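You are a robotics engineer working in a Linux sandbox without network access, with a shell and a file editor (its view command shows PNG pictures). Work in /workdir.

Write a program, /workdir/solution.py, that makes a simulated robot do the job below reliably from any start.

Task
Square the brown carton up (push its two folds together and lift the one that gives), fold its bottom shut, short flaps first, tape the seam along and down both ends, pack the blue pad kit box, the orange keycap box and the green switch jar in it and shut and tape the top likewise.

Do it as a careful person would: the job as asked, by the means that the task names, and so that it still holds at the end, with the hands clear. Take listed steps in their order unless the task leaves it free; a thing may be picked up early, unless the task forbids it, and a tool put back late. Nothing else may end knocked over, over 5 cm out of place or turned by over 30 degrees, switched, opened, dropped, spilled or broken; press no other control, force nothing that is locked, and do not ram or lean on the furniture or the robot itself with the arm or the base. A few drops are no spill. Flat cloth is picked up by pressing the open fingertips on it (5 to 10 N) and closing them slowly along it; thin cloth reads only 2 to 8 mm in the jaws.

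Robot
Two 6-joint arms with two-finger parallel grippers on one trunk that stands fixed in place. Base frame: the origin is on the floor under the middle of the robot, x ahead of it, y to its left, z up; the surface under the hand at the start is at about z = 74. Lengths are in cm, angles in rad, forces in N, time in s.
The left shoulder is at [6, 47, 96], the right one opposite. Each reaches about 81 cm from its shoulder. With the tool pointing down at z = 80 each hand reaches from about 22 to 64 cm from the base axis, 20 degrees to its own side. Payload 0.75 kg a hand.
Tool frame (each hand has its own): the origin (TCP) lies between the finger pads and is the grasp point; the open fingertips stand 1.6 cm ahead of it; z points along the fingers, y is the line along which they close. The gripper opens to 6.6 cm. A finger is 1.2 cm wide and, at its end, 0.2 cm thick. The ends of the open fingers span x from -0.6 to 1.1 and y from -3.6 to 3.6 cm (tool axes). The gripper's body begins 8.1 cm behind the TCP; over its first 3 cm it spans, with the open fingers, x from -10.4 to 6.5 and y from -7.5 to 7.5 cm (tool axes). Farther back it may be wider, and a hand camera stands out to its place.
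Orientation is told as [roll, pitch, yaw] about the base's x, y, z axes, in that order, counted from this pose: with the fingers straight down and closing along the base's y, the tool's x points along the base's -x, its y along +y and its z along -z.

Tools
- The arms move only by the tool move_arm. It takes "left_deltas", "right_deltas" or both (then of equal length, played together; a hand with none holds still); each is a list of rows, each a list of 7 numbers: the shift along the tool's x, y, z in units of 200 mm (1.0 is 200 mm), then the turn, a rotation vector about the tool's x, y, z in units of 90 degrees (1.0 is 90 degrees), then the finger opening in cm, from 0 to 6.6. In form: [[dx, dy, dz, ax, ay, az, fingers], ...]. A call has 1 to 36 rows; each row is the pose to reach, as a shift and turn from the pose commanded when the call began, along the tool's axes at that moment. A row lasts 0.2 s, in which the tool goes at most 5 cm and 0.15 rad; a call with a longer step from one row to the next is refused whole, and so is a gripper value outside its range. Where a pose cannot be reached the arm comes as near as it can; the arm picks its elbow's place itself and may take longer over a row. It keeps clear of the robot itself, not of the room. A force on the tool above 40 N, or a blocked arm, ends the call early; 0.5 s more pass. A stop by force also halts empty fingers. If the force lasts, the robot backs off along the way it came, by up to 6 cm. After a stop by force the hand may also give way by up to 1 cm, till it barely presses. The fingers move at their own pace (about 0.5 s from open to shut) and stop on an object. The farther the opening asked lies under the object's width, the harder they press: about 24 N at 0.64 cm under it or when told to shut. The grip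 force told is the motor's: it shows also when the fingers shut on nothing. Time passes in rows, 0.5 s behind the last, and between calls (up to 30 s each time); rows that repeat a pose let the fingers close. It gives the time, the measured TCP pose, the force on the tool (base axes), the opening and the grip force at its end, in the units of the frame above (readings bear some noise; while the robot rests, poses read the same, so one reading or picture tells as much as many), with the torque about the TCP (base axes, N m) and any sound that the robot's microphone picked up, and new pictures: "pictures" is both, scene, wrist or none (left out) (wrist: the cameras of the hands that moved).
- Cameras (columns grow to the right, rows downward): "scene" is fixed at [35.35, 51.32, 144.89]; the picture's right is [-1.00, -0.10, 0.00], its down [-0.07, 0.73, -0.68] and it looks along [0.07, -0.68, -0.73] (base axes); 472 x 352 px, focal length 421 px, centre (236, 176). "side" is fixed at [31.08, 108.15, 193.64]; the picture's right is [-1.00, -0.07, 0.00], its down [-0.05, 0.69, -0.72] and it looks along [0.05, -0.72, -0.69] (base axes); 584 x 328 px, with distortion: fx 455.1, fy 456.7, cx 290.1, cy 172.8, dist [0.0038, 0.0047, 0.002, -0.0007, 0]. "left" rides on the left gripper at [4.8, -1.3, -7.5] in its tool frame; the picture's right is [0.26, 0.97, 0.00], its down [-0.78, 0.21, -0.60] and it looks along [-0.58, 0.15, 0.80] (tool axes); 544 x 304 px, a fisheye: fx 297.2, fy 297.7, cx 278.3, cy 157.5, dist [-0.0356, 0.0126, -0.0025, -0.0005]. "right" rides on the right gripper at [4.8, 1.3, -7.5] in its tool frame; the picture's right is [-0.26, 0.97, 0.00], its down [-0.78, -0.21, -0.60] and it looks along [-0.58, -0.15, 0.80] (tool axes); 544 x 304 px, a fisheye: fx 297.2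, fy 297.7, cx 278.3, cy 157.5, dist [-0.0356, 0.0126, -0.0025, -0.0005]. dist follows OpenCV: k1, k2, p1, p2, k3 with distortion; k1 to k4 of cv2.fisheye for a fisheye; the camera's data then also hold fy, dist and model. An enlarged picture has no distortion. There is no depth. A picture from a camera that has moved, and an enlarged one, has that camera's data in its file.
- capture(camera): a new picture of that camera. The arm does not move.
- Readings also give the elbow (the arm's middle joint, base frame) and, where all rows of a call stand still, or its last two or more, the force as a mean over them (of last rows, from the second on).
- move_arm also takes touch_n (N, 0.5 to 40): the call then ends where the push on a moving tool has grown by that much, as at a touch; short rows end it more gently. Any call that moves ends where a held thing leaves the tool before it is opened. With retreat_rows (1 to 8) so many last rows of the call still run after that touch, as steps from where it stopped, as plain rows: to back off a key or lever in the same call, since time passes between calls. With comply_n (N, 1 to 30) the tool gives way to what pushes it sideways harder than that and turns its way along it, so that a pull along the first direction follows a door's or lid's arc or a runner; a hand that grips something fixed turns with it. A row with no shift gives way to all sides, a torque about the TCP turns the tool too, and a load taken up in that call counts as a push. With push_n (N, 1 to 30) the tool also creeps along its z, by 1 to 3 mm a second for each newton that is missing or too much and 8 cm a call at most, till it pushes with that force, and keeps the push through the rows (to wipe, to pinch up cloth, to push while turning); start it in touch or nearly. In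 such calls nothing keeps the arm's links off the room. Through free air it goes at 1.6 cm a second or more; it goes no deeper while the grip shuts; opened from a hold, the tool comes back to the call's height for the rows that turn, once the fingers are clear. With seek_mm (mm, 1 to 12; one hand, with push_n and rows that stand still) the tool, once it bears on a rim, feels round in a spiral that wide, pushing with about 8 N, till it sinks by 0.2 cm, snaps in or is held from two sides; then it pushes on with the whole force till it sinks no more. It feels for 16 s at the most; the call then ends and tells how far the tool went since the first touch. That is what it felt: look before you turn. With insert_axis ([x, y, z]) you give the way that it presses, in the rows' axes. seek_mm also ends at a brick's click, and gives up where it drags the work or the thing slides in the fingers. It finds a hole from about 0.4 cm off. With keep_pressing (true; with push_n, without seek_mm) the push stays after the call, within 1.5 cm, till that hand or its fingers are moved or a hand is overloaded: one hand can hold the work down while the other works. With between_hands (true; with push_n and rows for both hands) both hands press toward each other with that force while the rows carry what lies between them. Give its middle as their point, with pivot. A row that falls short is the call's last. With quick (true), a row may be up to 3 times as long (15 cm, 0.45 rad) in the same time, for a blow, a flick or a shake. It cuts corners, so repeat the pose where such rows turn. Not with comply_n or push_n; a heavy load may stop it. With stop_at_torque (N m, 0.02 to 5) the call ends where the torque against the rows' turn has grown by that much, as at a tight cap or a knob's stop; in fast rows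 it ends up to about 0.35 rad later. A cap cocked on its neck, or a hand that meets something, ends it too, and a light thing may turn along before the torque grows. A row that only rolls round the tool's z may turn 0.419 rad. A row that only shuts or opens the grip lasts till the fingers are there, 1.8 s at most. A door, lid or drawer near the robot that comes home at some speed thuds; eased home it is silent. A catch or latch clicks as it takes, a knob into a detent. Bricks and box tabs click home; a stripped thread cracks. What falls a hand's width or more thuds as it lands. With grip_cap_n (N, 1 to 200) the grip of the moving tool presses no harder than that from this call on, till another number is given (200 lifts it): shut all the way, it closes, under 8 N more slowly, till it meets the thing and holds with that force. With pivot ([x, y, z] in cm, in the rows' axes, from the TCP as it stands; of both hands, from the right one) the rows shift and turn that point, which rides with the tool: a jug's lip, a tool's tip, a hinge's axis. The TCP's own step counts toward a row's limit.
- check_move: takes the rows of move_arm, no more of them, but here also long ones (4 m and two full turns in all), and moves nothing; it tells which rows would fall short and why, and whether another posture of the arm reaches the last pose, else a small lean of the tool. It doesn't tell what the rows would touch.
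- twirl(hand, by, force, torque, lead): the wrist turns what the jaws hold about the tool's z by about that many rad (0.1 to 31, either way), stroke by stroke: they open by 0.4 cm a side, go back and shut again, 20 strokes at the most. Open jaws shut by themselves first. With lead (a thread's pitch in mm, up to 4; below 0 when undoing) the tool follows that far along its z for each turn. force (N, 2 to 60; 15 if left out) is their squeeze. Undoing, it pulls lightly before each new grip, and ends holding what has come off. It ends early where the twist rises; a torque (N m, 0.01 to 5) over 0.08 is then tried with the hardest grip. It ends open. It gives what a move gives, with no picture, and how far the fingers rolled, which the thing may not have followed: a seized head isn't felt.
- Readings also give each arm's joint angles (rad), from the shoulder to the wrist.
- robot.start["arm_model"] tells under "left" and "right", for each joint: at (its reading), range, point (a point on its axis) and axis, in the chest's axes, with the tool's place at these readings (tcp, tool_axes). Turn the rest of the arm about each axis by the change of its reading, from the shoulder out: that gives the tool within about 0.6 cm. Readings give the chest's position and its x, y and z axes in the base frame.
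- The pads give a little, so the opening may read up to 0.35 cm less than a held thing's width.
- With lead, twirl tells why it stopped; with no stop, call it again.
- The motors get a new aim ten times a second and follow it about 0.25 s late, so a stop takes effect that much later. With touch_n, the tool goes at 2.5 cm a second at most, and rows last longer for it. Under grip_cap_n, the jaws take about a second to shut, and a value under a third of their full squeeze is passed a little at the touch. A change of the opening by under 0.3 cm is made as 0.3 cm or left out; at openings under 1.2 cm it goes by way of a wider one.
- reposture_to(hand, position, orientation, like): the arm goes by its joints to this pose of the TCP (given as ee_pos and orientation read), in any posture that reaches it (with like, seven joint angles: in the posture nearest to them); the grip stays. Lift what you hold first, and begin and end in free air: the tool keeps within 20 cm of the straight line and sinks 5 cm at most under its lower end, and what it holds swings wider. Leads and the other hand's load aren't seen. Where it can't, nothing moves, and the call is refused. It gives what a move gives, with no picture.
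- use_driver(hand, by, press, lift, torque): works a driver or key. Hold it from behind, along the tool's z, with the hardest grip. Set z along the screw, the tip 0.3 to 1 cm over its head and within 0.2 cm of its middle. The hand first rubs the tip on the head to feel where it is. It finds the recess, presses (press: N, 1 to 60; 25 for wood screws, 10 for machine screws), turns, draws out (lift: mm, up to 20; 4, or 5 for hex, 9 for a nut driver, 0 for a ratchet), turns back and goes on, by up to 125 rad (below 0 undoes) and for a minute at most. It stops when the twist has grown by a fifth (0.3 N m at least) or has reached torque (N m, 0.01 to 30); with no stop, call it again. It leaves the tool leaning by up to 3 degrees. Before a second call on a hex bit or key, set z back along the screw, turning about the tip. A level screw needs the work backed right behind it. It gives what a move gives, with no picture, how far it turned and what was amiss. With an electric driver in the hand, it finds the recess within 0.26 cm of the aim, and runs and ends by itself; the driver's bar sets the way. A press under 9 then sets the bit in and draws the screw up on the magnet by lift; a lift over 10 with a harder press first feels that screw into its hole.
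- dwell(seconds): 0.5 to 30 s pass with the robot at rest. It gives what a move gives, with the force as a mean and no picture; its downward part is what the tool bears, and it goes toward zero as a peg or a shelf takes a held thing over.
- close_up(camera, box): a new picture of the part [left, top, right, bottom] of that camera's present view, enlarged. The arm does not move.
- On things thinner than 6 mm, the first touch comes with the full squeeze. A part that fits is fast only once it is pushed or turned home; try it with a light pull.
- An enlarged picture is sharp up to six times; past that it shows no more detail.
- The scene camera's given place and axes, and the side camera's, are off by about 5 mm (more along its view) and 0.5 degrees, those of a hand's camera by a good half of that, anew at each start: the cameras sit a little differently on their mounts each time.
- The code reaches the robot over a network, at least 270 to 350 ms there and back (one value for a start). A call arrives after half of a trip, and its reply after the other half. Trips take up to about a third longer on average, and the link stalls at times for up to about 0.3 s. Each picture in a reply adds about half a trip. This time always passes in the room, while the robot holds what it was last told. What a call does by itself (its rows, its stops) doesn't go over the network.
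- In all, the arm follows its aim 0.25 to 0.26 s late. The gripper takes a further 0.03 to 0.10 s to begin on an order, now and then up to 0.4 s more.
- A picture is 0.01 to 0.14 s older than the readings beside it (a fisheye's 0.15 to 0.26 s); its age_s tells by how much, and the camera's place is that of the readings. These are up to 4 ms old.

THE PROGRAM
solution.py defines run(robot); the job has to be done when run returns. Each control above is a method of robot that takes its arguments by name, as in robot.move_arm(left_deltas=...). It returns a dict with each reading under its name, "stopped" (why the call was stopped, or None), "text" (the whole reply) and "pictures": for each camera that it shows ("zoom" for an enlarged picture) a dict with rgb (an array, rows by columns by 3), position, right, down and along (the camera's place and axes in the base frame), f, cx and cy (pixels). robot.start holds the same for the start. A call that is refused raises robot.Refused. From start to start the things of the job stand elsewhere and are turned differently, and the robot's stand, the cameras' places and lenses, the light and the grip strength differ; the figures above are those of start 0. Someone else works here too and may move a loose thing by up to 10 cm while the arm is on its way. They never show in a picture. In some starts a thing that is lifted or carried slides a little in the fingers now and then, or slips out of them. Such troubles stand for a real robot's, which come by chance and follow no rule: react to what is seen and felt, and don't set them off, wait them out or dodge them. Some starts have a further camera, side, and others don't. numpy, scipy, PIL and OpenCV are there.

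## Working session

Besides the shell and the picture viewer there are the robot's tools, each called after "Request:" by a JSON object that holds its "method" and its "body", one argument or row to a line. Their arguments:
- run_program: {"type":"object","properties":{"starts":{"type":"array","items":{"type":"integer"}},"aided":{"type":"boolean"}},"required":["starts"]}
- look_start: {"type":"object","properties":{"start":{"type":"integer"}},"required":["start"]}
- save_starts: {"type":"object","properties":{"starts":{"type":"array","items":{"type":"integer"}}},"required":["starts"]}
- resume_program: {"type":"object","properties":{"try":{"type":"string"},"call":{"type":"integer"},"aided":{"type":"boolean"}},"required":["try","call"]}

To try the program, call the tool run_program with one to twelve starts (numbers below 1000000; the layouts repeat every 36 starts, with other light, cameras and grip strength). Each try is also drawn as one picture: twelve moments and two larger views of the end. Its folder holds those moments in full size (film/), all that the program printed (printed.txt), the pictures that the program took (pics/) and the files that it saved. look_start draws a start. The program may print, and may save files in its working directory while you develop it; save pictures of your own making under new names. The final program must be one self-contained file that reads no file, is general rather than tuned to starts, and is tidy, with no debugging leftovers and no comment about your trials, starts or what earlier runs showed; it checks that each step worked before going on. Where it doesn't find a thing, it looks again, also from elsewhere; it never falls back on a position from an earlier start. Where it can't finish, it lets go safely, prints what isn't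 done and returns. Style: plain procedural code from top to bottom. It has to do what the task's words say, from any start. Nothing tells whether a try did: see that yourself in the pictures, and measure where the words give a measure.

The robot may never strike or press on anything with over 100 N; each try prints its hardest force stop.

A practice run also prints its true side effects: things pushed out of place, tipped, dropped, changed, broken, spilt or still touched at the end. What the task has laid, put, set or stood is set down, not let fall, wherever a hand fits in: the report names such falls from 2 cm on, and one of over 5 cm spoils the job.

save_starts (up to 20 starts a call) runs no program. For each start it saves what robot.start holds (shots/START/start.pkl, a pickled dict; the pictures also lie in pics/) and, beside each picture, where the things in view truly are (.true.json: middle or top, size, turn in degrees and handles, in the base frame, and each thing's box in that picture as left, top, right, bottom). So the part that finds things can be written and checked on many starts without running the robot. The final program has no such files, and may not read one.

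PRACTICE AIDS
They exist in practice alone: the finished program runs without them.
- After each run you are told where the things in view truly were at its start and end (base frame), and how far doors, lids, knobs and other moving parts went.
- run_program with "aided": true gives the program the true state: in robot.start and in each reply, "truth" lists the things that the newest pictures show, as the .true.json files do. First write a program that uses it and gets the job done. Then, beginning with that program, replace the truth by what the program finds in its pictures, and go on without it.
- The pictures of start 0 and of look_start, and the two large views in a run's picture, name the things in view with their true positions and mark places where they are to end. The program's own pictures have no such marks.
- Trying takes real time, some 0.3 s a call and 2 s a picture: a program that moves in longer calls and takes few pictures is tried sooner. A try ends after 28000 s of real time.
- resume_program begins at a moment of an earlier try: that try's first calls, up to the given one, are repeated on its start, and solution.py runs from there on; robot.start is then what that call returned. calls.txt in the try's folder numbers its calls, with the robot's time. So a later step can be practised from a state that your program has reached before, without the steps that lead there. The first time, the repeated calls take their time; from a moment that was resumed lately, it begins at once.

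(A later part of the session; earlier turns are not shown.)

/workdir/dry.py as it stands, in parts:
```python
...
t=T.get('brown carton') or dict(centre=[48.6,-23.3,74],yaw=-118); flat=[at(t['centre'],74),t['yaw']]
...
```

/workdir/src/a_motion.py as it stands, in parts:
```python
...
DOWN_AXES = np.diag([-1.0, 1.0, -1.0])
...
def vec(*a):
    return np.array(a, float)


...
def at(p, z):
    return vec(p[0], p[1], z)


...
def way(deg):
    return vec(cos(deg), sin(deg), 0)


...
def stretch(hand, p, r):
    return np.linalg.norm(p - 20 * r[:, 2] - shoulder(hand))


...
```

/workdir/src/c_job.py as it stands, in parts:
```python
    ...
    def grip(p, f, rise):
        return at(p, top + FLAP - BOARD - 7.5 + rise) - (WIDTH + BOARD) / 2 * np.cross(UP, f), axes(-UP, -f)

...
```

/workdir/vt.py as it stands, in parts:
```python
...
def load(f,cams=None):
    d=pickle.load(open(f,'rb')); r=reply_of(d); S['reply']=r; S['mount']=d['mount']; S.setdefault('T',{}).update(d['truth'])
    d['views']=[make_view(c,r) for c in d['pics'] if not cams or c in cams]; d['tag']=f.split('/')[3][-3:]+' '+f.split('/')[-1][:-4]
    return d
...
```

```bash
cd /workdir; cat dry.py | sed -n 1,70p | cut -c1-200; python3 - <<'EOF'
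import json,glob,numpy as np
exec(open('/workdir/src/a_motion.py').read())
for n in range(36):
    for f in glob.glob(f'/workdir/shots/{n}/**/*.true.json',recursive=True):
        T=json.load(open(f)); T=T if isinstance(T,list) else T.get('things',T)
        g=[t for t in T if t['name']=='red tape gun']
        if g:
            c=vec(*g[0]['centre']); nose=way(g[0]['yaw']); grip=at(c,77)-5.3*nose
            print(n,c[:2],g[0]['yaw'],round(grip[0]-27-4*max(nose[0],0),1),round(stretch('right',grip,DOWN_AXES),1)); break
EOF
```

```text
import sys,os,json,glob; sys.path.insert(0,'/workdir'); n=int(sys.argv[1]) if len(sys.argv)>1 else 6
os.makedirs(f'/tmp/dry_start{n}',exist_ok=True); os.chdir(f'/tmp/dry_start{n}')
import solution as M
from solution import *
DEV['log']=sys.stdout
T={t['name']:t for f in glob.glob(f'/workdir/shots/{n}/pics/*.true.json') for t in json.load(open(f))['things']}
class Fake:
    class Refused(Exception): pass
    start=pickle.load(open(f'/workdir/shots/{n}/start.pkl','rb'))
    def __getattr__(s,name):
        def f(**k):
            r=dict(S['reply']); r['stopped']=None; r['text']=''; r['truth']=[]
            for h in S['aim']:
                p,R=S['aim'][h]; r[h+'_ee_pos']=list(p); r[h+'_orientation']=list(Rot.from_matrix(R@DOWN_AXES.T).as_euler('xyz')); r[h+"_grasp_force"]=20; r[h+'_opening']=max(S['grip'][h],2.2 if h=='r
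            return r
        return f
for k in ('st','zoom','shot','bear_down'): setattr(M,k,lambda *a,**k:True)
for k in 'note flap_note told_tube told_standing told_item told_gun told_packed told_held gun_note learn'.split(): setattr(M,k,lambda *a:None)
ST={}
l0=M.lead
def lead(h,p,r):
    ST.setdefault(h,[]).append(np.r_[joints(h,p,r),stretch(h,p,r)]); return l0(h,p,r)
M.lead=lead
def mark(n):
    if len(sys.argv)>2: print('--',n,*[f"| {h[0]} d{a[:,6].max():.1f} q3 {abs(a[:,3]).max():.2f} q4 {a[:,4].min():.2f}..{a[:,4].max():.2f} q5 {abs(a[:,5]).max():.2f}" for h,a in ((h,np.array(v)) for h
    else: print(n,end=' ')
    ST.clear()
M.mark=mark
ra=M.roller_at
M.holding=lambda n:True
M.look=lambda *c:[{} for _ in c]
M.corrected=lambda v,e:v
M.agreement=lambda *a:0
M.onto_seam=lambda *a:{}
t=T.get('brown carton') or dict(centre=[48.6,-23.3,74],yaw=-118); flat=[at(t['centre'],74),t['yaw']]
d0=M.drag_flat
def drag(c,u,g,a): r=d0(c,u,g,a); flat[:]=r[0],heading(r[1]); return r
M.drag_flat=drag
TH=[2,2,2,2,2,38,90,90,90]
M.see_tube=lambda *a:(np.r_[flat[0][:2],flat[1],TH.pop(0)],.9,[0]*3)
OFF=[0,vec(2,2,0)]*4
M.see_standing=lambda v,c,f,fl,b,s:(np.r_[(c+(OFF.pop() if OFF else 0))[:2],heading(f),90,fl,b],.9,[0]*3)
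M.spot_item=lambda v,k:S['items'].get(k) or (at(T[k]['centre'],74),way(T[k]['yaw']),ITEMS[k])
M.see_item=lambda v,k,*a:S['items'][k]
g=T.get('red tape gun') or dict(centre=[t['centre'][0]+2,t['centre'][1]-37,0],yaw=-10)
M.spot_gun=lambda *a:(at(g['centre'],74),way(g['yaw']),0); M.see_gun=lambda *a:(200,at(g['centre'],74),way(g['yaw']),0)
B=np.zeros((200,300),np.uint8); B[2*EDGES[n]+2:150,:2*(75+33)]=1
M.bare_table=lambda v:B
IN=set(); p0=M.put_in
M.put_in=lambda k,*a:(IN.add(k),p0(k,*a))
M.shows_inside=lambda v,c,f,k:k in IN
M.see_from_side=lambda v,ro,r,f:((ro,r),.9)
M.onto_side=lambda v,c:(v,.9); M.onto_carton=lambda v,c:v
M.best_fit=lambda v,m,c,fits:fits[0]
M.roller_at=lambda *a:(lambda x:(x[0],max(x[1],1.1)))(ra(*a))
M.see_from_front=lambda v,ro,r,f,s:(ro,r)
M.fit=lambda v,m,co,x,*a:(x,.9,[0,0])
CNT=[0]
def tm(*a):
    if sys._getframe(1).f_code.co_name=="turn_over": return [np.zeros(2)]*3
    CNT[0]+=1; return [np.ones(2),np.ones(2),np.ones(2)*(CNT[0]%4 in (3,0))]
M.tape_marks=tm
if __name__=='__main__': M.run(Fake())
3 [ 39.8 -55.5] -18.0 4.0 29.6
5 [ 47.8 -56.2] -25.0 12.4 37.7
7 [ 39.3 -57. ] -10.0 3.1 29.5
14 [ 50.4 -40.4] 0.0 14.1 39.7
17 [ 44.3 -47. ] -10.0 8.1 33.1
25 [ 55.6 -52.6] 12.0 19.5 44.9
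34 [ 43.6 -51.1] -24.0 8.1 32.8
```

```bash
cd /workdir; python3 - <<'EOF'
import json,glob,re,numpy as np
exec(open('/workdir/src/a_motion.py').read())
G={}
for f in sorted(glob.glob('/workdir/runs/*/log.txt')):
    n=int(f.split('start')[-1].split('/')[0])%36
    s=open(f).read()
    if 'resumed' in s: continue
    m=re.search(r'#\d+ gun \(array\(\[ *([-\d.]+), +([-\d.]+) *\]\), (-?\d+)',s)
    if m: G[n]=tuple(map(float,m.groups()))
for n in range(36):
    if n in G:
        c=vec(*G[n][:2],74); nose=way(G[n][2]); grip=at(c,77)-5.3*nose
        print(n,G[n],round(grip[0]-27-4*max(nose[0],0),1),round(stretch('right',grip,DOWN_AXES),1),end=' | ')
    else: print(n,'?',end=' | ')
for n in (21,26,33):
    T={t['name']:t for f in glob.glob(f'/workdir/shots/{n}/pics/*.true.json') for t in json.load(open(f))['things']}
    print('\n',n,T.get('brown carton',{}).get('centre'),T.get('red tape gun'))
EOF
```

```text
0 (51.5, -56.5, -13.0) 15.4 41.2 | 1 (51.9, -53.5, -7.0) 15.7 41.1 | 2 (38.5, -56.8, -9.0) 2.3 28.7 | 3 (39.9, -56.3, -18.0) 4.1 29.9 | 4 (58.7, -60.7, -5.0) 22.4 49.2 | 5 (47.4, -55.9, -24.0) 11.9 37.2 | 6 (48.7, -42.4, -10.0) 12.5 37.9 | 7 (39.1, -57.2, -9.0) 2.9 29.4 | 8 (38.2, -47.7, 0.0) 1.9 26.9 | 9 (47.9, -52.3, -11.0) 11.8 37.0 | 10 (42.9, -51.8, -17.0) 7.0 32.0 | 11 (50.3, -49.6, -13.0) 14.2 39.2 | 12 (48.6, -53.0, 10.0) 12.4 38.0 | 13 (48.2, -55.7, 14.0) 12.2 38.4 | 14 (50.1, -41.2, 0.0) 13.8 39.2 | 15 (50.5, -47.8, -12.0) 14.4 39.3 | 16 (54.9, -55.4, -7.0) 18.7 44.3 | 17 (43.9, -47.9, -10.0) 7.7 32.7 | 18 (51.5, -55.4, 8.0) 15.3 41.3 | 19 (57.9, -46.2, 5.0) 21.6 46.6 | 20 (49.1, -49.7, -5.0) 12.8 37.9 | 21 (40.7, -48.0, -10.0) 4.5 29.5 | 22 (52.1, -51.9, -6.0) 15.9 41.1 | 23 (40.1, -51.5, 1.0) 3.8 29.2 | 24 (44.1, -46.2, -8.0) 7.9 32.9 | 25 (54.9, -51.9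, 12.0) 18.8 44.1 | 26 (38.6, -47.6, -24.0) 3.1 27.8 | 27 (43.7, -51.9, -9.0) 7.5 32.7 | 28 (43.2, -45.6, 5.0) 6.9 31.9 | 29 (49.9, -46.4, -17.0) 14.0 38.9 | 30 (48.4, -52.4, -10.0) 12.2 37.5 | 31 (40.4, -57.9, -20.0) 4.7 30.8 | 32 (40.7, -43.3, -9.0) 4.5 29.8 | 33 (42.9, -57.9, -7.0) 6.7 33.3 | 34 (43.3, -51.2, -24.0) 7.8 32.5 | 35 (50.1, -58.1, -14.0) 14.1 40.2 | 
 21 [32.3, -5.3, 74.2] None

 26 [33.5, -1.1, 74.2] None

 33 [33.3, -21.9, 74.2] None
```

Request:
{"method": "run_program", "body": {
  "starts": [191,192,193,194,195,196,197,198,199,200,201,202]
}}

```text
start 191: the program ran to its end; ended at 1322 s after 759 calls; force stops 0; side effects: none; picture: runs/089_start191/film.png
truly, at the start (base frame, cm): brown carton middle [40.8, -8.8, 74.2], turned -103.0 degrees; blue pad kit box middle [26.4, 14.6, 75.9], turned -97.0 degrees; brown carton inside top [36.5, -7.8, 81.8], turned -103.0 degrees; orange keycap box middle [36.5, 20.3, 75.3], turned -96.0 degrees; green switch jar middle [49.9, 14.7, 76.2], turned -107.0 degrees; brown carton back wall middle [37.5, -23.5, 75.1], turned to 178.0 degrees (shut 90.0, open 0.0); brown carton back bottom flap middle [28.8, -21.5, 75.1], turned to 0.0 degrees (shut 90.0, open 0.0); brown carton back top flap middle [46.2, -25.4, 75.1], turned to 0.0 degrees (shut 90.0, open 0.0); brown carton left wall middle [41.6, -5.4, 74.8], turned to 2.0 degrees (shut 90.0, open 0.0); brown carton front bottom flap middle [32.1, -6.9, 74.2], turned to 0.0 degrees (shut 90.0, open 0.0); brown carton front top flap middle [49.5, -10.8, 74.2], turned to 0.0 degrees (shut 90.0, open 0.0); brown carton left bottom flap middle [33.3, -3.5, 74.8], turned to 0.0 degrees (shut 90.0, open 0.0); brown carton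 left top flap middle [49.9, -7.3, 74.8], turned to 0.0 degrees (shut 90.0, open 0.0); leaflet middle [66.8, -2.7, 87.3], turned -85.0 degrees; red tape gun middle [50.4, -50.0, 76.9], turned -13.0 degrees; green plug middle [38.4, 43.5, 74.5], turned -90.0 degrees
truly, at the end (base frame, cm): brown carton middle [34.5, -12.1, 79.2], turned 176.0 degrees; blue pad kit box middle [22.2, 10.4, 75.9], turned -99.0 degrees; brown carton inside top [35.1, -4.4, 74.8], turned 176.0 degrees; orange keycap box middle [37.2, 25.4, 75.3], turned 6.0 degrees; green switch jar middle [49.9, 14.7, 76.2], turned -107.0 degrees; brown carton front top flap middle [34.3, -14.1, 87.5], turned to -32.0 degrees (shut 90.0, open 0.0); brown carton back top flap middle [35.3, 5.1, 87.7], turned to -28.7 degrees (shut 90.0, open 0.0); brown carton right top flap middle [23.7, -3.5, 87.7], turned to 0.0 degrees (shut 90.0, open 0.0); brown carton back wall middle [35.2, 3.3, 79.2], turned to 92.0 degrees (shut 90.0, open 0.0); green plug middle [38.4, 43.5, 74.5], turned -90.0 degrees; brown carton left top flap middle [46.0, -5.2, 87.7], turned to -0.0 degrees (shut 90.0, open 0.0); green cable middle [28.8, 48.5, 74.3]; brown carton right wall middle [23.7, -3.5, 79.2], turned to 88.0 degrees (shut 90.0, open 0.0); brown carton front bottom flap middle [34.8, -8.3, 74.2], turned to 90.1 degrees (shut 90.0, open 0.0); red tape gun middle [50.1, -48.8, 76.9], turned -8.0 degrees; green plug middle [38.4, 53.5, 74.5], turned -90.0 degrees
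truly, parts that move: brown carton back wall turns from 90 (shut) to 0 (open) degrees: 178 at the start, 45 to 178 on the way, 92 at the end; brown carton back bottom flap turns from 90 (shut) to 0 (open) degrees: 0 at the start, -3 to 90.3 on the way, 90.1 at the end; brown carton back top flap turns from 90 (shut) to 0 (open) degrees: 0 at the start, -67.7 to 3.2 on the way, -28.7 at the end; brown carton left wall turns from 90 (shut) to 0 (open) degrees: 2 at the start, 2 to 135 on the way, 88 at the end; brown carton front bottom flap turns from 90 (shut) to 0 (open) degrees: 0 at the start, -2.5 to 90.3 on the way, 90.1 at the end; brown carton front top flap turns from 90 (shut) to 0 (open) degrees: 0 at the start, -67.2 to 3.9 on the way, -32 at the end; brown carton left bottom flap turns from 90 (shut) to 0 (open) degrees: 0 at the start, 0 to 151.9 on the way, 89.8 at the end; brown carton left top flap turns from 90 (shut) to 0 (open) degrees: 0 at the start, 0 to 0 on the way, -0 at the end
Not done: the blue pad kit box is not packed, and the steps after that are not done

start 192: the program ran to its end; ended at 1937 s after 1078 calls; force stops 0; side effects: none; picture: runs/089_start192/film.png
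truly, at the start (base frame, cm): brown carton middle [43.1, -11.8, 74.2], turned -73.0 degrees; blue pad kit box middle [31.2, 10.4, 75.9], turned -75.0 degrees; brown carton inside top [38.8, -13.1, 81.8], turned -73.0 degrees; orange keycap box middle [42.0, 14.3, 75.3], turned -89.0 degrees; green switch jar middle [55.4, 6.4, 76.2], turned -58.0 degrees; brown carton back bottom flap middle [38.9, -28.7, 75.1], turned to 0.0 degrees (shut 90.0, open 0.0); brown carton right bottom flap middle [40.3, -32.0, 74.4], turned to -0.0 degrees (shut 90.0, open 0.0); brown carton front bottom flap middle [34.6, -14.4, 74.2], turned to 0.0 degrees (shut 90.0, open 0.0); brown carton back wall middle [47.4, -26.2, 75.1], turned to 178.0 degrees (shut 90.0, open 0.0); brown carton left bottom flap middle [34.0, -10.9, 74.8], turned to 0.0 degrees (shut 90.0, open 0.0); brown carton right wall middle [48.4, -29.6, 74.4], turned to 2.0 degrees (shut 90.0, open 0.0); brown carton left wall middle [42.1, -8.4, 74.8], turned to 2.0 degrees (shut 90.0, open 0.0); brown carton back top flap middle [55.9, -23.6, 75.1], turned to 0.0 degrees (shut 90.0, open 0.0); brown carton left top flap middle [50.2, -6.0, 74.8], turned to 0.0 degrees (shut 90.0, open 0.0); brown carton right top flap middle [56.6, -27.1, 74.4], turned to -0.0 degrees (shut 90.0, open 0.0); brown carton front top flap middle [51.6, -9.3, 74.2], turned to 0.0 degrees (shut 90.0, open 0.0)
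truly, at the end (base frame, cm): brown carton middle [37.4, 6.3, 79.2], turned -9.0 degrees; blue pad kit box middle [42.7, -1.9, 76.6], turned 80.0 degrees; brown carton inside top [36.2, -1.3, 74.8], turned -9.0 degrees; orange keycap box middle [30.6, 0.5, 76.0], turned 80.0 degrees; green switch jar middle [36.6, 1.4, 76.6], turned 72.0 degrees; brown carton front top flap middle [36.8, 2.6, 84.3], turned to 90.3 degrees (shut 90.0, open 0.0); brown carton left top flap middle [29.0, -0.1, 83.9], turned to 90.0 degrees (shut 90.0, open 0.0); brown carton back top flap middle [35.6, -5.1, 84.3], turned to 90.3 degrees (shut 90.0, open 0.0); green cable middle [33.8, 43.5, 74.3]; brown carton back wall middle [35.0, -8.9, 79.2], turned to 90.1 degrees (shut 90.0, open 0.0); green plug middle [43.4, 38.5, 74.5], turned -90.0 degrees; brown carton left wall middle [25.2, 0.5, 79.2], turned to 89.9 degrees (shut 90.0, open 0.0); brown carton right top flap middle [43.5, -2.4, 83.9], turned to 90.0 degrees (shut 90.0, open 0.0); brown carton front bottom flap middle [36.8, 2.6, 74.2], turned to 90.0 degrees (shut 90.0, open 0.0); brown carton left bottom flap middle [29.0, -0.1, 74.5], turned to 89.7 degrees (shut 90.0, open 0.0); red tape gun middle [47.3, -53.5, 76.9], turned 14.0 degrees
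truly, parts that move: brown carton back bottom flap turns from 90 (shut) to 0 (open) degrees: 0 at the start, -5.8 to 90.5 on the way, 90 at the end; brown carton right bottom flap turns from 90 (shut) to 0 (open) degrees: -0 at the start, -0 to 147.7 on the way, 89.9 at the end; brown carton front bottom flap turns from 90 (shut) to 0 (open) degrees: 0 at the start, -6.7 to 90.5 on the way, 90 at the end; brown carton back wall turns from 90 (shut) to 0 (open) degrees: 178 at the start, 45 to 178 on the way, 90.1 at the end; brown carton left bottom flap turns from 90 (shut) to 0 (open) degrees: 0 at the start, 0 to 152.2 on the way, 89.7 at the end; brown carton right wall turns from 90 (shut) to 0 (open) degrees: 2 at the start, 2 to 135 on the way, 89.9 at the end; brown carton left wall turns from 90 (shut) to 0 (open) degrees: 2 at the start, 2 to 135 on the way, 89.9 at the end; brown carton back top flap turns from 90 (shut) to 0 (open) degrees: 0 at the start, -70.8 to 90.3 on the way, 90.3 at the end
The carton is packed, shut and taped.

start 193: the program ran to its end; ended at 2042 s after 1129 calls; force stops 0; side effects: none; picture: runs/089_start193/film.png
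truly, at the start (base frame, cm): brown carton middle [46.0, -19.8, 74.2], turned -83.0 degrees; blue pad kit box middle [36.2, 16.8, 75.9], turned 95.0 degrees; brown carton inside top [41.6, -20.3, 81.8], turned -83.0 degrees; orange keycap box middle [44.4, 10.9, 75.3], turned -86.0 degrees; green switch jar middle [51.8, 7.1, 76.2], turned -95.0 degrees; brown carton left bottom flap middle [37.2, -17.2, 74.8], turned to 0.0 degrees (shut 90.0, open 0.0); brown carton front bottom flap middle [37.2, -20.8, 74.2], turned to 0.0 degrees (shut 90.0, open 0.0); brown carton left wall middle [45.6, -16.3, 74.8], turned to 2.0 degrees (shut 90.0, open 0.0); brown carton back bottom flap middle [38.9, -35.7, 75.1], turned to 0.0 degrees (shut 90.0, open 0.0); brown carton back wall middle [47.8, -34.7, 75.1], turned to 178.0 degrees (shut 90.0, open 0.0); brown carton left top flap middle [54.1, -15.3, 74.8], turned to 0.0 degrees (shut 90.0, open 0.0); brown carton front top flap middle [54.9, -18.7, 74.2], turned to 0.0 degrees (shut 90.0, open 0.0); brown carton right bottom flap middle [39.7, -39.1, 74.4], turned to -0.0 degrees (shut 90.0, open 0.0); brown carton right wall middle [48.2, -38.2, 74.4], turned to 2.0 degrees (shut 90.0, open 0.0); brown carton back top flap middle [56.6, -33.6, 75.1], turned to 0.0 degrees (shut 90.0, open 0.0); leaflet middle [70.6, -13.0, 87.3], turned -91.0 degrees
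truly, at the end (base frame, cm): brown carton middle [38.9, 5.7, 79.2], turned -19.0 degrees; blue pad kit box middle [42.8, -3.9, 76.6], turned -110.0 degrees; brown carton inside top [36.5, -1.6, 74.8], turned -19.0 degrees; orange keycap box middle [31.0, -0.2, 76.0], turned 72.0 degrees; green switch jar middle [36.9, 0.0, 76.6], turned 28.0 degrees; brown carton left top flap middle [29.6, 0.8, 83.9], turned to 90.0 degrees (shut 90.0, open 0.0); brown carton front top flap middle [37.7, 2.0, 84.3], turned to 90.3 degrees (shut 90.0, open 0.0); brown carton back top flap middle [35.5, -5.4, 84.3], turned to 90.3 degrees (shut 90.0, open 0.0); brown carton back wall middle [34.2, -9.0, 79.2], turned to 91.0 degrees (shut 90.0, open 0.0); green cable middle [33.8, 43.5, 74.3]; brown carton left wall middle [26.0, 1.9, 79.2], turned to 89.0 degrees (shut 90.0, open 0.0); brown carton right top flap middle [43.6, -4.1, 83.9], turned to 90.0 degrees (shut 90.0, open 0.0); brown carton left bottom flap middle [29.6, 0.8, 74.5], turned to 89.7 degrees (shut 90.0, open 0.0); brown carton front bottom flap middle [37.7, 2.0, 74.2], turned to 90.0 degrees (shut 90.0, open 0.0); brown carton back bottom flap middle [35.5, -5.4, 74.2], turned to 90.0 degrees (shut 90.0, open 0.0); brown carton right wall middle [47.2, -5.2, 79.2], turned to 89.0 degrees (shut 90.0, open 0.0)
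truly, parts that move: brown carton left bottom flap turns from 90 (shut) to 0 (open) degrees: 0 at the start, 0 to 150.6 on the way, 89.7 at the end; brown carton front bottom flap turns from 90 (shut) to 0 (open) degrees: 0 at the start, -7.1 to 90.3 on the way, 90 at the end; brown carton left wall turns from 90 (shut) to 0 (open) degrees: 2 at the start, 2 to 135 on the way, 89 at the end; brown carton back bottom flap turns from 90 (shut) to 0 (open) degrees: 0 at the start, -6.7 to 90.3 on the way, 90 at the end; brown carton back wall turns from 90 (shut) to 0 (open) degrees: 178 at the start, 45 to 178 on the way, 91 at the end; brown carton left top flap turns from 90 (shut) to 0 (open) degrees: 0 at the start, -0.3 to 146.5 on the way, 90 at the end; brown carton front top flap turns from 90 (shut) to 0 (open) degrees: 0 at the start, -66.3 to 90.4 on the way, 90.3 at the end; brown carton right bottom flap turns from 90 (shut) to 0 (open) degrees: -0 at the start, -0 to 150.8 on the way, 89.7 at the end
The carton is packed, shut and taped.

start 194: the program ran to its end; ended at 1907 s after 1056 calls; force stops 0; side effects: none; picture: runs/089_start194/film.png
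truly, at the start (base frame, cm): brown carton middle [46.5, -7.2, 74.2], turned -89.0 degrees; blue pad kit box middle [36.4, 26.7, 75.9], turned -45.0 degrees; brown carton inside top [42.1, -7.3, 81.8], turned -89.0 degrees; orange keycap box middle [48.4, 14.1, 75.3], turned 97.0 degrees; green switch jar middle [58.0, 15.0, 76.2], turned -88.0 degrees; brown carton back bottom flap middle [38.0, -22.4, 75.1], turned to 0.0 degrees (shut 90.0, open 0.0); brown carton front bottom flap middle [37.6, -7.4, 74.2], turned to 0.0 degrees (shut 90.0, open 0.0); brown carton left bottom flap middle [37.9, -3.9, 74.8], turned to 0.0 degrees (shut 90.0, open 0.0); brown carton right bottom flap middle [38.5, -25.9, 74.4], turned to -0.0 degrees (shut 90.0, open 0.0); brown carton back wall middle [46.9, -22.2, 75.1], turned to 178.0 degrees (shut 90.0, open 0.0); brown carton left wall middle [46.4, -3.7, 74.8], turned to 2.0 degrees (shut 90.0, open 0.0); brown carton right wall middle [46.9, -25.8, 74.4], turned to 2.0 degrees (shut 90.0, open 0.0); brown carton left top flap middle [54.9, -3.5, 74.8], turned to 0.0 degrees (shut 90.0, open 0.0); brown carton back top flap middle [55.7, -22.0, 75.1], turned to 0.0 degrees (shut 90.0, open 0.0); brown carton front top flap middle [55.4, -7.0, 74.2], turned to 0.0 degrees (shut 90.0, open 0.0); green plug middle [48.4, 48.5, 74.5], turned -90.0 degrees
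truly, at the end (base frame, cm): brown carton middle [38.6, 5.1, 79.2], turned -12.0 degrees; blue pad kit box middle [43.1, -4.2, 76.6], turned 79.0 degrees; brown carton inside top [36.9, -2.4, 74.8], turned -12.0 degrees; orange keycap box middle [30.7, -1.7, 76.0], turned -105.0 degrees; green switch jar middle [36.9, -1.3, 76.6], turned 22.0 degrees; brown carton front top flap middle [37.8, 1.4, 84.3], turned to 90.2 degrees (shut 90.0, open 0.0); brown carton left top flap middle [29.8, -0.8, 83.9], turned to 90.0 degrees (shut 90.0, open 0.0); brown carton back top flap middle [36.2, -6.2, 84.3], turned to 90.3 degrees (shut 90.0, open 0.0); brown carton back wall middle [35.4, -9.9, 79.2], turned to 90.3 degrees (shut 90.0, open 0.0); brown carton left wall middle [26.1, 0.0, 79.2], turned to 89.7 degrees (shut 90.0, open 0.0); red tape gun middle [51.1, -41.2, 76.9], turned -3.0 degrees; brown carton left bottom flap middle [29.8, -0.8, 74.5], turned to 89.7 degrees (shut 90.0, open 0.0); brown carton front bottom flap middle [37.8, 1.4, 74.2], turned to 90.0 degrees (shut 90.0, open 0.0); brown carton back bottom flap middle [36.2, -6.2, 74.2], turned to 90.0 degrees (shut 90.0, open 0.0)
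truly, parts that move: brown carton back bottom flap turns from 90 (shut) to 0 (open) degrees: 0 at the start, -7.2 to 90.4 on the way, 90 at the end; brown carton front bottom flap turns from 90 (shut) to 0 (open) degrees: 0 at the start, -7.8 to 90.4 on the way, 90 at the end; brown carton left bottom flap turns from 90 (shut) to 0 (open) degrees: 0 at the start, 0 to 148.9 on the way, 89.7 at the end; brown carton right bottom flap turns from 90 (shut) to 0 (open) degrees: -0 at the start, -0 to 152.1 on the way, 89.8 at the end; brown carton back wall turns from 90 (shut) to 0 (open) degrees: 178 at the start, 45 to 178 on the way, 90.3 at the end; brown carton left wall turns from 90 (shut) to 0 (open) degrees: 2 at the start, 2 to 135 on the way, 89.7 at the end; brown carton right wall turns from 90 (shut) to 0 (open) degrees: 2 at the start, 2 to 135 on the way, 89.7 at the end; brown carton left top flap turns from 90 (shut) to 0 (open) degrees: 0 at the start, -2 to 143.5 on the way, 90 at the end
The carton is packed, shut and taped.

start 195: the program ran to its end; ended at 1889 s after 1050 calls; force stops 0; side effects: none; picture: runs/089_start195/film.png
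truly, at the start (base frame, cm): brown carton middle [40.2, -7.3, 74.2], turned -99.0 degrees; blue pad kit box middle [30.3, 13.4, 75.9], turned -7.0 degrees; brown carton inside top [35.8, -6.5, 81.8], turned -99.0 degrees; orange keycap box middle [45.1, 15.6, 75.3], turned -55.0 degrees; green switch jar middle [56.1, 13.6, 76.2], turned -89.0 degrees; brown carton front bottom flap middle [31.5, -5.8, 74.2], turned to 0.0 degrees (shut 90.0, open 0.0); brown carton back bottom flap middle [29.0, -20.6, 75.1], turned to 0.0 degrees (shut 90.0, open 0.0); brown carton left bottom flap middle [32.4, -2.4, 74.8], turned to 0.0 degrees (shut 90.0, open 0.0); brown carton back wall middle [37.8, -22.1, 75.1], turned to 178.0 degrees (shut 90.0, open 0.0); brown carton left wall middle [40.8, -3.8, 74.8], turned to 2.0 degrees (shut 90.0, open 0.0); brown carton front top flap middle [49.0, -8.7, 74.2], turned to 0.0 degrees (shut 90.0, open 0.0); brown carton left top flap middle [49.2, -5.2, 74.8], turned to 0.0 degrees (shut 90.0, open 0.0); brown carton back top flap middle [46.6, -23.5, 75.1], turned to 0.0 degrees (shut 90.0, open 0.0); leaflet middle [70.3, -14.1, 87.3], turned -108.0 degrees; green plug middle [43.4, 43.5, 74.5], turned -90.0 degrees; green cable middle [33.8, 48.5, 74.3]
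truly, at the end (base frame, cm): brown carton middle [37.3, 4.3, 79.2], turned -11.0 degrees; blue pad kit box middle [42.3, -4.9, 76.6], turned 79.0 degrees; brown carton inside top [35.8, -3.3, 74.8], turned -11.0 degrees; orange keycap box middle [30.0, -2.8, 76.0], turned 74.0 degrees; green switch jar middle [36.0, -1.7, 76.6], turned 22.0 degrees; brown carton back top flap middle [35.2, -7.1, 84.3], turned to 90.3 degrees (shut 90.0, open 0.0); brown carton front top flap middle [36.6, 0.5, 84.3], turned to 90.3 degrees (shut 90.0, open 0.0); brown carton back wall middle [34.5, -10.9, 79.2], turned to 90.6 degrees (shut 90.0, open 0.0); brown carton left top flap middle [28.7, -1.9, 83.9], turned to 90.1 degrees (shut 90.0, open 0.0); brown carton left wall middle [24.9, -1.2, 79.2], turned to 89.4 degrees (shut 90.0, open 0.0); green cable middle [33.8, 48.5, 74.3]; green plug middle [43.4, 43.5, 74.5], turned -90.0 degrees; brown carton right top flap middle [43.1, -4.7, 83.9], turned to 90.0 degrees (shut 90.0, open 0.0); brown carton back bottom flap middle [35.2, -7.1, 74.2], turned to 90.0 degrees (shut 90.0, open 0.0); red tape gun middle [51.1, -47.8, 76.9], turned -9.0 degrees; brown carton front bottom flap middle [36.6, 0.5, 74.2], turned to 90.0 degrees (shut 90.0, open 0.0)
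truly, parts that move: brown carton front bottom flap turns from 90 (shut) to 0 (open) degrees: 0 at the start, -4.7 to 90.3 on the way, 90 at the end; brown carton back bottom flap turns from 90 (shut) to 0 (open) degrees: 0 at the start, -4.4 to 90.3 on the way, 90 at the end; brown carton left bottom flap turns from 90 (shut) to 0 (open) degrees: 0 at the start, 0 to 150.5 on the way, 89.7 at the end; brown carton back wall turns from 90 (shut) to 0 (open) degrees: 178 at the start, 45 to 178 on the way, 90.6 at the end; brown carton left wall turns from 90 (shut) to 0 (open) degrees: 2 at the start, 2 to 135 on the way, 89.4 at the end; brown carton front top flap turns from 90 (shut) to 0 (open) degrees: 0 at the start, -69 to 90.3 on the way, 90.3 at the end; brown carton left top flap turns from 90 (shut) to 0 (open) degrees: 0 at the start, -0.2 to 146.4 on the way, 90.1 at the end; brown carton back top flap turns from 90 (shut) to 0 (open) degrees: 0 at the start, -71.7 to 90.3 on the way, 90.3 at the end
The carton is packed, shut and taped.

start 196: the program ran to its end; ended at 1922 s after 1091 calls; force stops 0; side effects: none; picture: runs/089_start196/film.png
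truly, at the start (base frame, cm): blue pad kit box middle [34.0, 6.0, 75.9], turned 0.0 degrees; brown carton inside top [37.5, -13.9, 81.8], turned -100.0 degrees; orange keycap box middle [42.2, 17.7, 75.3], turned 165.0 degrees; green switch jar middle [54.5, 9.0, 76.2], turned -102.0 degrees; brown carton front bottom flap middle [33.2, -13.2, 74.2], turned to 0.0 degrees (shut 90.0, open 0.0); brown carton back wall middle [39.4, -29.4, 75.1], turned to 178.0 degrees (shut 90.0, open 0.0); brown carton back bottom flap middle [30.6, -28.0, 75.1], turned to 0.0 degrees (shut 90.0, open 0.0); brown carton left bottom flap middle [34.1, -9.8, 74.8], turned to 0.0 degrees (shut 90.0, open 0.0); brown carton left wall middle [42.5, -11.2, 74.8], turned to 2.0 degrees (shut 90.0, open 0.0); brown carton right bottom flap middle [30.4, -31.5, 74.4], turned to -0.0 degrees (shut 90.0, open 0.0); brown carton right wall middle [38.8, -32.9, 74.4], turned to 2.0 degrees (shut 90.0, open 0.0); brown carton front top flap middle [50.7, -16.2, 74.2], turned to 0.0 degrees (shut 90.0, open 0.0); brown carton back top flap middle [48.2, -30.9, 75.1], turned to 0.0 degrees (shut 90.0, open 0.0); brown carton left top flap middle [50.9, -12.6, 74.8], turned to 0.0 degrees (shut 90.0, open 0.0); brown carton right top flap middle [47.2, -34.3, 74.4], turned to -0.0 degrees (shut 90.0, open 0.0); leaflet middle [69.3, -18.8, 87.3], turned -82.0 degrees
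truly, at the end (base frame, cm): brown carton middle [37.5, 5.3, 79.2], turned -11.0 degrees; blue pad kit box middle [42.3, -3.1, 76.6], turned 77.0 degrees; brown carton inside top [36.1, -2.2, 74.8], turned -11.0 degrees; orange keycap box middle [30.3, -1.0, 76.0], turned -100.0 degrees; green switch jar middle [36.1, 0.1, 76.6], turned 28.0 degrees; brown carton front top flap middle [36.8, 1.6, 84.3], turned to 90.3 degrees (shut 90.0, open 0.0); brown carton left top flap middle [28.9, -0.8, 83.9], turned to 90.0 degrees (shut 90.0, open 0.0); brown carton back top flap middle [35.4, -6.0, 84.3], turned to 90.3 degrees (shut 90.0, open 0.0); brown carton back wall middle [34.7, -9.8, 79.2], turned to 90.2 degrees (shut 90.0, open 0.0); green cable middle [33.8, 43.5, 74.3]; green plug middle [43.4, 38.5, 74.5], turned -90.0 degrees; brown carton left wall middle [25.1, -0.1, 79.2], turned to 89.8 degrees (shut 90.0, open 0.0); green plug middle [43.4, 48.5, 74.5], turned -90.0 degrees; brown carton front bottom flap middle [36.8, 1.6, 74.2], turned to 90.0 degrees (shut 90.0, open 0.0); brown carton left bottom flap middle [28.9, -0.8, 74.5], turned to 89.7 degrees (shut 90.0, open 0.0); brown carton back bottom flap middle [35.4, -6.0, 74.2], turned to 90.0 degrees (shut 90.0, open 0.0)
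truly, parts that move: brown carton front bottom flap turns from 90 (shut) to 0 (open) degrees: 0 at the start, -3.3 to 90.3 on the way, 90 at the end; brown carton back wall turns from 90 (shut) to 0 (open) degrees: 178 at the start, 45 to 178 on the way, 90.2 at the end; brown carton back bottom flap turns from 90 (shut) to 0 (open) degrees: 0 at the start, -3.4 to 90.3 on the way, 90 at the end; brown carton left bottom flap turns from 90 (shut) to 0 (open) degrees: 0 at the start, 0 to 151.2 on the way, 89.7 at the end; brown carton left wall turns from 90 (shut) to 0 (open) degrees: 2 at the start, 2 to 135 on the way, 89.8 at the end; brown carton right bottom flap turns from 90 (shut) to 0 (open) degrees: -0 at the start, -0 to 151.7 on the way, 89.9 at the end; brown carton right wall turns from 90 (shut) to 0 (open) degrees: 2 at the start, 2 to 135 on the way, 89.8 at the end; brown carton front top flap turns from 90 (shut) to 0 (open) degrees: 0 at the start, -63.8 to 90.3 on the way, 90.3 at the end
The carton is packed, shut and taped.

start 197: the program ran to its end; ended at 1095 s after 583 calls; force stops 0; side effects: none; picture: runs/089_start197/film.png
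truly, at the start (base frame, cm): brown carton middle [42.3, -9.0, 74.2], turned -90.0 degrees; blue pad kit box middle [33.9, 12.7, 75.9], turned 105.0 degrees; brown carton inside top [37.8, -9.0, 81.8], turned -90.0 degrees; orange keycap box middle [46.3, 13.1, 75.3], turned 72.0 degrees; green switch jar middle [55.3, 14.0, 76.2], turned -90.0 degrees; brown carton back bottom flap middle [33.4, -24.0, 75.1], turned to 0.0 degrees (shut 90.0, open 0.0); brown carton front bottom flap middle [33.4, -9.0, 74.2], turned to 0.0 degrees (shut 90.0, open 0.0); brown carton left bottom flap middle [33.8, -5.5, 74.8], turned to 0.0 degrees (shut 90.0, open 0.0); brown carton right bottom flap middle [33.8, -27.5, 74.4], turned to -0.0 degrees (shut 90.0, open 0.0); brown carton back wall middle [42.3, -24.0, 75.1], turned to 178.0 degrees (shut 90.0, open 0.0); brown carton left wall middle [42.3, -5.5, 74.8], turned to 2.0 degrees (shut 90.0, open 0.0); brown carton right wall middle [42.3, -27.5, 74.4], turned to 2.0 degrees (shut 90.0, open 0.0); brown carton back top flap middle [51.2, -24.0, 75.1], turned to 0.0 degrees (shut 90.0, open 0.0); brown carton front top flap middle [51.2, -9.0, 74.2], turned to 0.0 degrees (shut 90.0, open 0.0); brown carton left top flap middle [50.8, -5.5, 74.8], turned to 0.0 degrees (shut 90.0, open 0.0); green plug middle [43.4, 43.5, 74.5], turned -90.0 degrees
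truly, at the end (base frame, cm): brown carton middle [37.7, 1.7, 86.6], turned 162.0 degrees; blue pad kit box middle [35.0, 26.7, 75.9], turned -178.0 degrees; brown carton inside top [35.4, -5.6, 91.1], turned 162.0 degrees; orange keycap box middle [50.8, 23.9, 75.3], turned 180.0 degrees; green switch jar middle [55.3, 14.0, 76.2], turned -90.0 degrees; brown carton back bottom flap middle [33.6, -9.1, 91.7], turned to 90.3 degrees (shut 90.0, open 0.0); brown carton back wall middle [32.5, -12.8, 86.6], turned to 92.6 degrees (shut 90.0, open 0.0); brown carton right bottom flap middle [28.0, -3.5, 91.3], turned to 90.0 degrees (shut 90.0, open 0.0); brown carton left bottom flap middle [42.2, -7.6, 91.3], turned to 90.0 degrees (shut 90.0, open 0.0); brown carton front bottom flap middle [36.6, -2.0, 91.7], turned to 90.3 degrees (shut 90.0, open 0.0); brown carton right wall middle [24.4, -2.2, 86.6], turned to 87.4 degrees (shut 90.0, open 0.0); brown carton back top flap middle [32.5, -12.7, 77.8], turned to 1.3 degrees (shut 90.0, open 0.0); brown carton left wall middle [45.8, -9.0, 86.6], turned to 87.4 degrees (shut 90.0, open 0.0); brown carton front top flap middle [37.7, 1.6, 77.8], turned to 1.1 degrees (shut 90.0, open 0.0); green plug middle [43.4, 43.5, 74.5], turned -90.0 degrees; brown carton right top flap middle [24.4, -2.1, 78.2], turned to -0.0 degrees (shut 90.0, open 0.0)
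truly, parts that move: brown carton back bottom flap turns from 90 (shut) to 0 (open) degrees: 0 at the start, -2.8 to 90.3 on the way, 90.3 at the end; brown carton front bottom flap turns from 90 (shut) to 0 (open) degrees: 0 at the start, -3.3 to 90.3 on the way, 90.3 at the end; brown carton left bottom flap turns from 90 (shut) to 0 (open) degrees: 0 at the start, 0 to 148.3 on the way, 90 at the end; brown carton right bottom flap turns from 90 (shut) to 0 (open) degrees: -0 at the start, -0.1 to 151.8 on the way, 90 at the end; brown carton back wall turns from 90 (shut) to 0 (open) degrees: 178 at the start, 45.7 to 178 on the way, 92.6 at the end; brown carton left wall turns from 90 (shut) to 0 (open) degrees: 2 at the start, 2 to 134.3 on the way, 87.4 at the end; brown carton right wall turns from 90 (shut) to 0 (open) degrees: 2 at the start, 2 to 134.3 on the way, 87.4 at the end; brown carton back top flap turns from 90 (shut) to 0 (open) degrees: 0 at the start, -5.1 to 1.7 on the way, 1.3 at the end
Not done: the tape gun is not picked up, and the steps after that are not done

start 198: the program ran to its end; ended at 2038 s after 1120 calls; force stops 0; side effects: none; picture: runs/089_start198/film.png
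truly, at the start (base frame, cm): brown carton middle [50.4, -16.1, 74.2], turned -106.0 degrees; blue pad kit box middle [38.9, 8.2, 75.9], turned -46.0 degrees; brown carton inside top [46.1, -14.8, 81.8], turned -106.0 degrees; orange keycap box middle [51.3, 6.6, 75.3], turned -90.0 degrees; green switch jar middle [63.7, 8.8, 76.2], turned -77.0 degrees; brown carton back bottom flap middle [37.7, -28.0, 75.1], turned to 0.0 degrees (shut 90.0, open 0.0); brown carton back wall middle [46.3, -30.5, 75.1], turned to 178.0 degrees (shut 90.0, open 0.0); brown carton back top flap middle [54.8, -32.9, 75.1], turned to 0.0 degrees (shut 90.0, open 0.0); brown carton front bottom flap middle [41.9, -13.6, 74.2], turned to 0.0 degrees (shut 90.0, open 0.0); brown carton left bottom flap middle [43.2, -10.4, 74.8], turned to 0.0 degrees (shut 90.0, open 0.0); brown carton left wall middle [51.4, -12.7, 74.8], turned to 2.0 degrees (shut 90.0, open 0.0); green plug middle [48.4, 38.5, 74.5], turned -90.0 degrees; brown carton front top flap middle [59.0, -18.5, 74.2], turned to 0.0 degrees (shut 90.0, open 0.0); brown carton left top flap middle [59.5, -15.1, 74.8], turned to 0.0 degrees (shut 90.0, open 0.0); green cable middle [38.8, 43.5, 74.3]; red tape gun middle [51.8, -55.3, 76.9], turned 8.0 degrees
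truly, at the end (base frame, cm): brown carton middle [37.7, 4.8, 79.2], turned -11.0 degrees; blue pad kit box middle [42.9, -3.8, 76.6], turned 78.0 degrees; brown carton inside top [36.2, -2.8, 74.8], turned -11.0 degrees; orange keycap box middle [31.0, -1.5, 76.0], turned 78.0 degrees; green switch jar middle [37.2, -0.2, 76.6], turned 54.0 degrees; brown carton front top flap middle [36.9, 1.0, 84.3], turned to 90.3 degrees (shut 90.0, open 0.0); brown carton back top flap middle [35.4, -6.6, 84.3], turned to 90.3 degrees (shut 90.0, open 0.0); brown carton left top flap middle [28.9, -1.4, 83.9], turned to 90.0 degrees (shut 90.0, open 0.0); brown carton back wall middle [34.7, -10.3, 79.2], turned to 89.8 degrees (shut 90.0, open 0.0); green cable middle [38.8, 43.5, 74.3]; brown carton left wall middle [25.2, -0.7, 79.2], turned to 90.2 degrees (shut 90.0, open 0.0); brown carton right top flap middle [43.4, -4.1, 83.9], turned to 90.0 degrees (shut 90.0, open 0.0); green plug middle [48.4, 38.5, 74.5], turned -90.0 degrees; brown carton front bottom flap middle [36.9, 1.0, 74.2], turned to 90.0 degrees (shut 90.0, open 0.0); brown carton left bottom flap middle [28.9, -1.4, 74.5], turned to 89.7 degrees (shut 90.0, open 0.0); brown carton back bottom flap middle [35.4, -6.6, 74.2], turned to 90.0 degrees (shut 90.0, open 0.0)
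truly, parts that move: brown carton back bottom flap turns from 90 (shut) to 0 (open) degrees: 0 at the start, -3.6 to 90.3 on the way, 90 at the end; brown carton back wall turns from 90 (shut) to 0 (open) degrees: 178 at the start, 45 to 178 on the way, 89.8 at the end; brown carton back top flap turns from 90 (shut) to 0 (open) degrees: 0 at the start, -72.8 to 90.3 on the way, 90.3 at the end; brown carton front bottom flap turns from 90 (shut) to 0 (open) degrees: 0 at the start, -3.3 to 90.3 on the way, 90 at the end; brown carton left bottom flap turns from 90 (shut) to 0 (open) degrees: 0 at the start, 0 to 150.2 on the way, 89.7 at the end; brown carton left wall turns from 90 (shut) to 0 (open) degrees: 2 at the start, 2 to 135 on the way, 90.2 at the end; brown carton front top flap turns from 90 (shut) to 0 (open) degrees: 0 at the start, -69.1 to 90.3 on the way, 90.3 at the end; brown carton left top flap turns from 90 (shut) to 0 (open) degrees: 0 at the start, 0 to 143 on the way, 90 at the end
The carton is packed, shut and taped.

start 199: the program ran to its end; ended at 579 s after 356 calls; force stops 0; side effects: none; picture: runs/089_start199/film.png
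truly, at the start (base frame, cm): brown carton middle [48.2, -4.4, 74.2], turned -87.0 degrees; blue pad kit box middle [47.6, 16.2, 75.9], turned 89.0 degrees; brown carton inside top [43.8, -4.7, 81.8], turned -87.0 degrees; orange keycap box middle [57.3, 15.6, 75.3], turned 97.0 degrees; green switch jar middle [66.1, 15.2, 76.2], turned -113.0 degrees; brown carton back bottom flap middle [40.2, -19.9, 75.1], turned to 0.0 degrees (shut 90.0, open 0.0); brown carton front bottom flap middle [39.4, -4.9, 74.2], turned to 0.0 degrees (shut 90.0, open 0.0); brown carton left bottom flap middle [39.5, -1.4, 74.8], turned to 0.0 degrees (shut 90.0, open 0.0); brown carton back wall middle [49.1, -19.4, 75.1], turned to 178.0 degrees (shut 90.0, open 0.0); brown carton left wall middle [48.0, -0.9, 74.8], turned to 2.0 degrees (shut 90.0, open 0.0); brown carton back top flap middle [57.9, -18.9, 75.1], turned to 0.0 degrees (shut 90.0, open 0.0); brown carton front top flap middle [57.1, -3.9, 74.2], turned to 0.0 degrees (shut 90.0, open 0.0); brown carton left top flap middle [56.5, -0.4, 74.8], turned to 0.0 degrees (shut 90.0, open 0.0); green plug middle [53.4, 48.5, 74.5], turned -90.0 degrees
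truly, at the end (base frame, cm): brown carton middle [46.9, 23.8, 86.6], turned 162.0 degrees; blue pad kit box middle [45.1, 27.7, 75.9], turned 162.0 degrees; brown carton inside top [44.5, 16.6, 91.1], turned 162.0 degrees; orange keycap box middle [56.0, 30.8, 75.3], turned -42.0 degrees; green switch jar middle [44.2, 35.6, 76.3], turned -81.0 degrees; brown carton right bottom flap middle [37.2, 18.8, 91.4], turned to 88.2 degrees (shut 90.0, open 0.0); brown carton right wall middle [33.6, 20.1, 86.6], turned to 88.3 degrees (shut 90.0, open 0.0); brown carton front bottom flap middle [45.9, 21.0, 94.0], turned to 52.4 degrees (shut 90.0, open 0.0); brown carton back bottom flap middle [42.5, 12.1, 94.2], turned to 48.6 degrees (shut 90.0, open 0.0); brown carton back wall middle [41.6, 9.4, 86.6], turned to 91.7 degrees (shut 90.0, open 0.0); brown carton right top flap middle [33.7, 20.1, 78.1], turned to 0.3 degrees (shut 90.0, open 0.0); brown carton left bottom flap middle [51.3, 14.4, 91.4], turned to 88.4 degrees (shut 90.0, open 0.0); brown carton front top flap middle [46.8, 23.4, 77.8], turned to 6.0 degrees (shut 90.0, open 0.0); brown carton back top flap middle [41.6, 9.2, 77.8], turned to -3.1 degrees (shut 90.0, open 0.0); brown carton left wall middle [54.9, 13.1, 86.6], turned to 88.3 degrees (shut 90.0, open 0.0); brown carton left top flap middle [54.9, 13.1, 78.1], turned to -0.0 degrees (shut 90.0, open 0.0)
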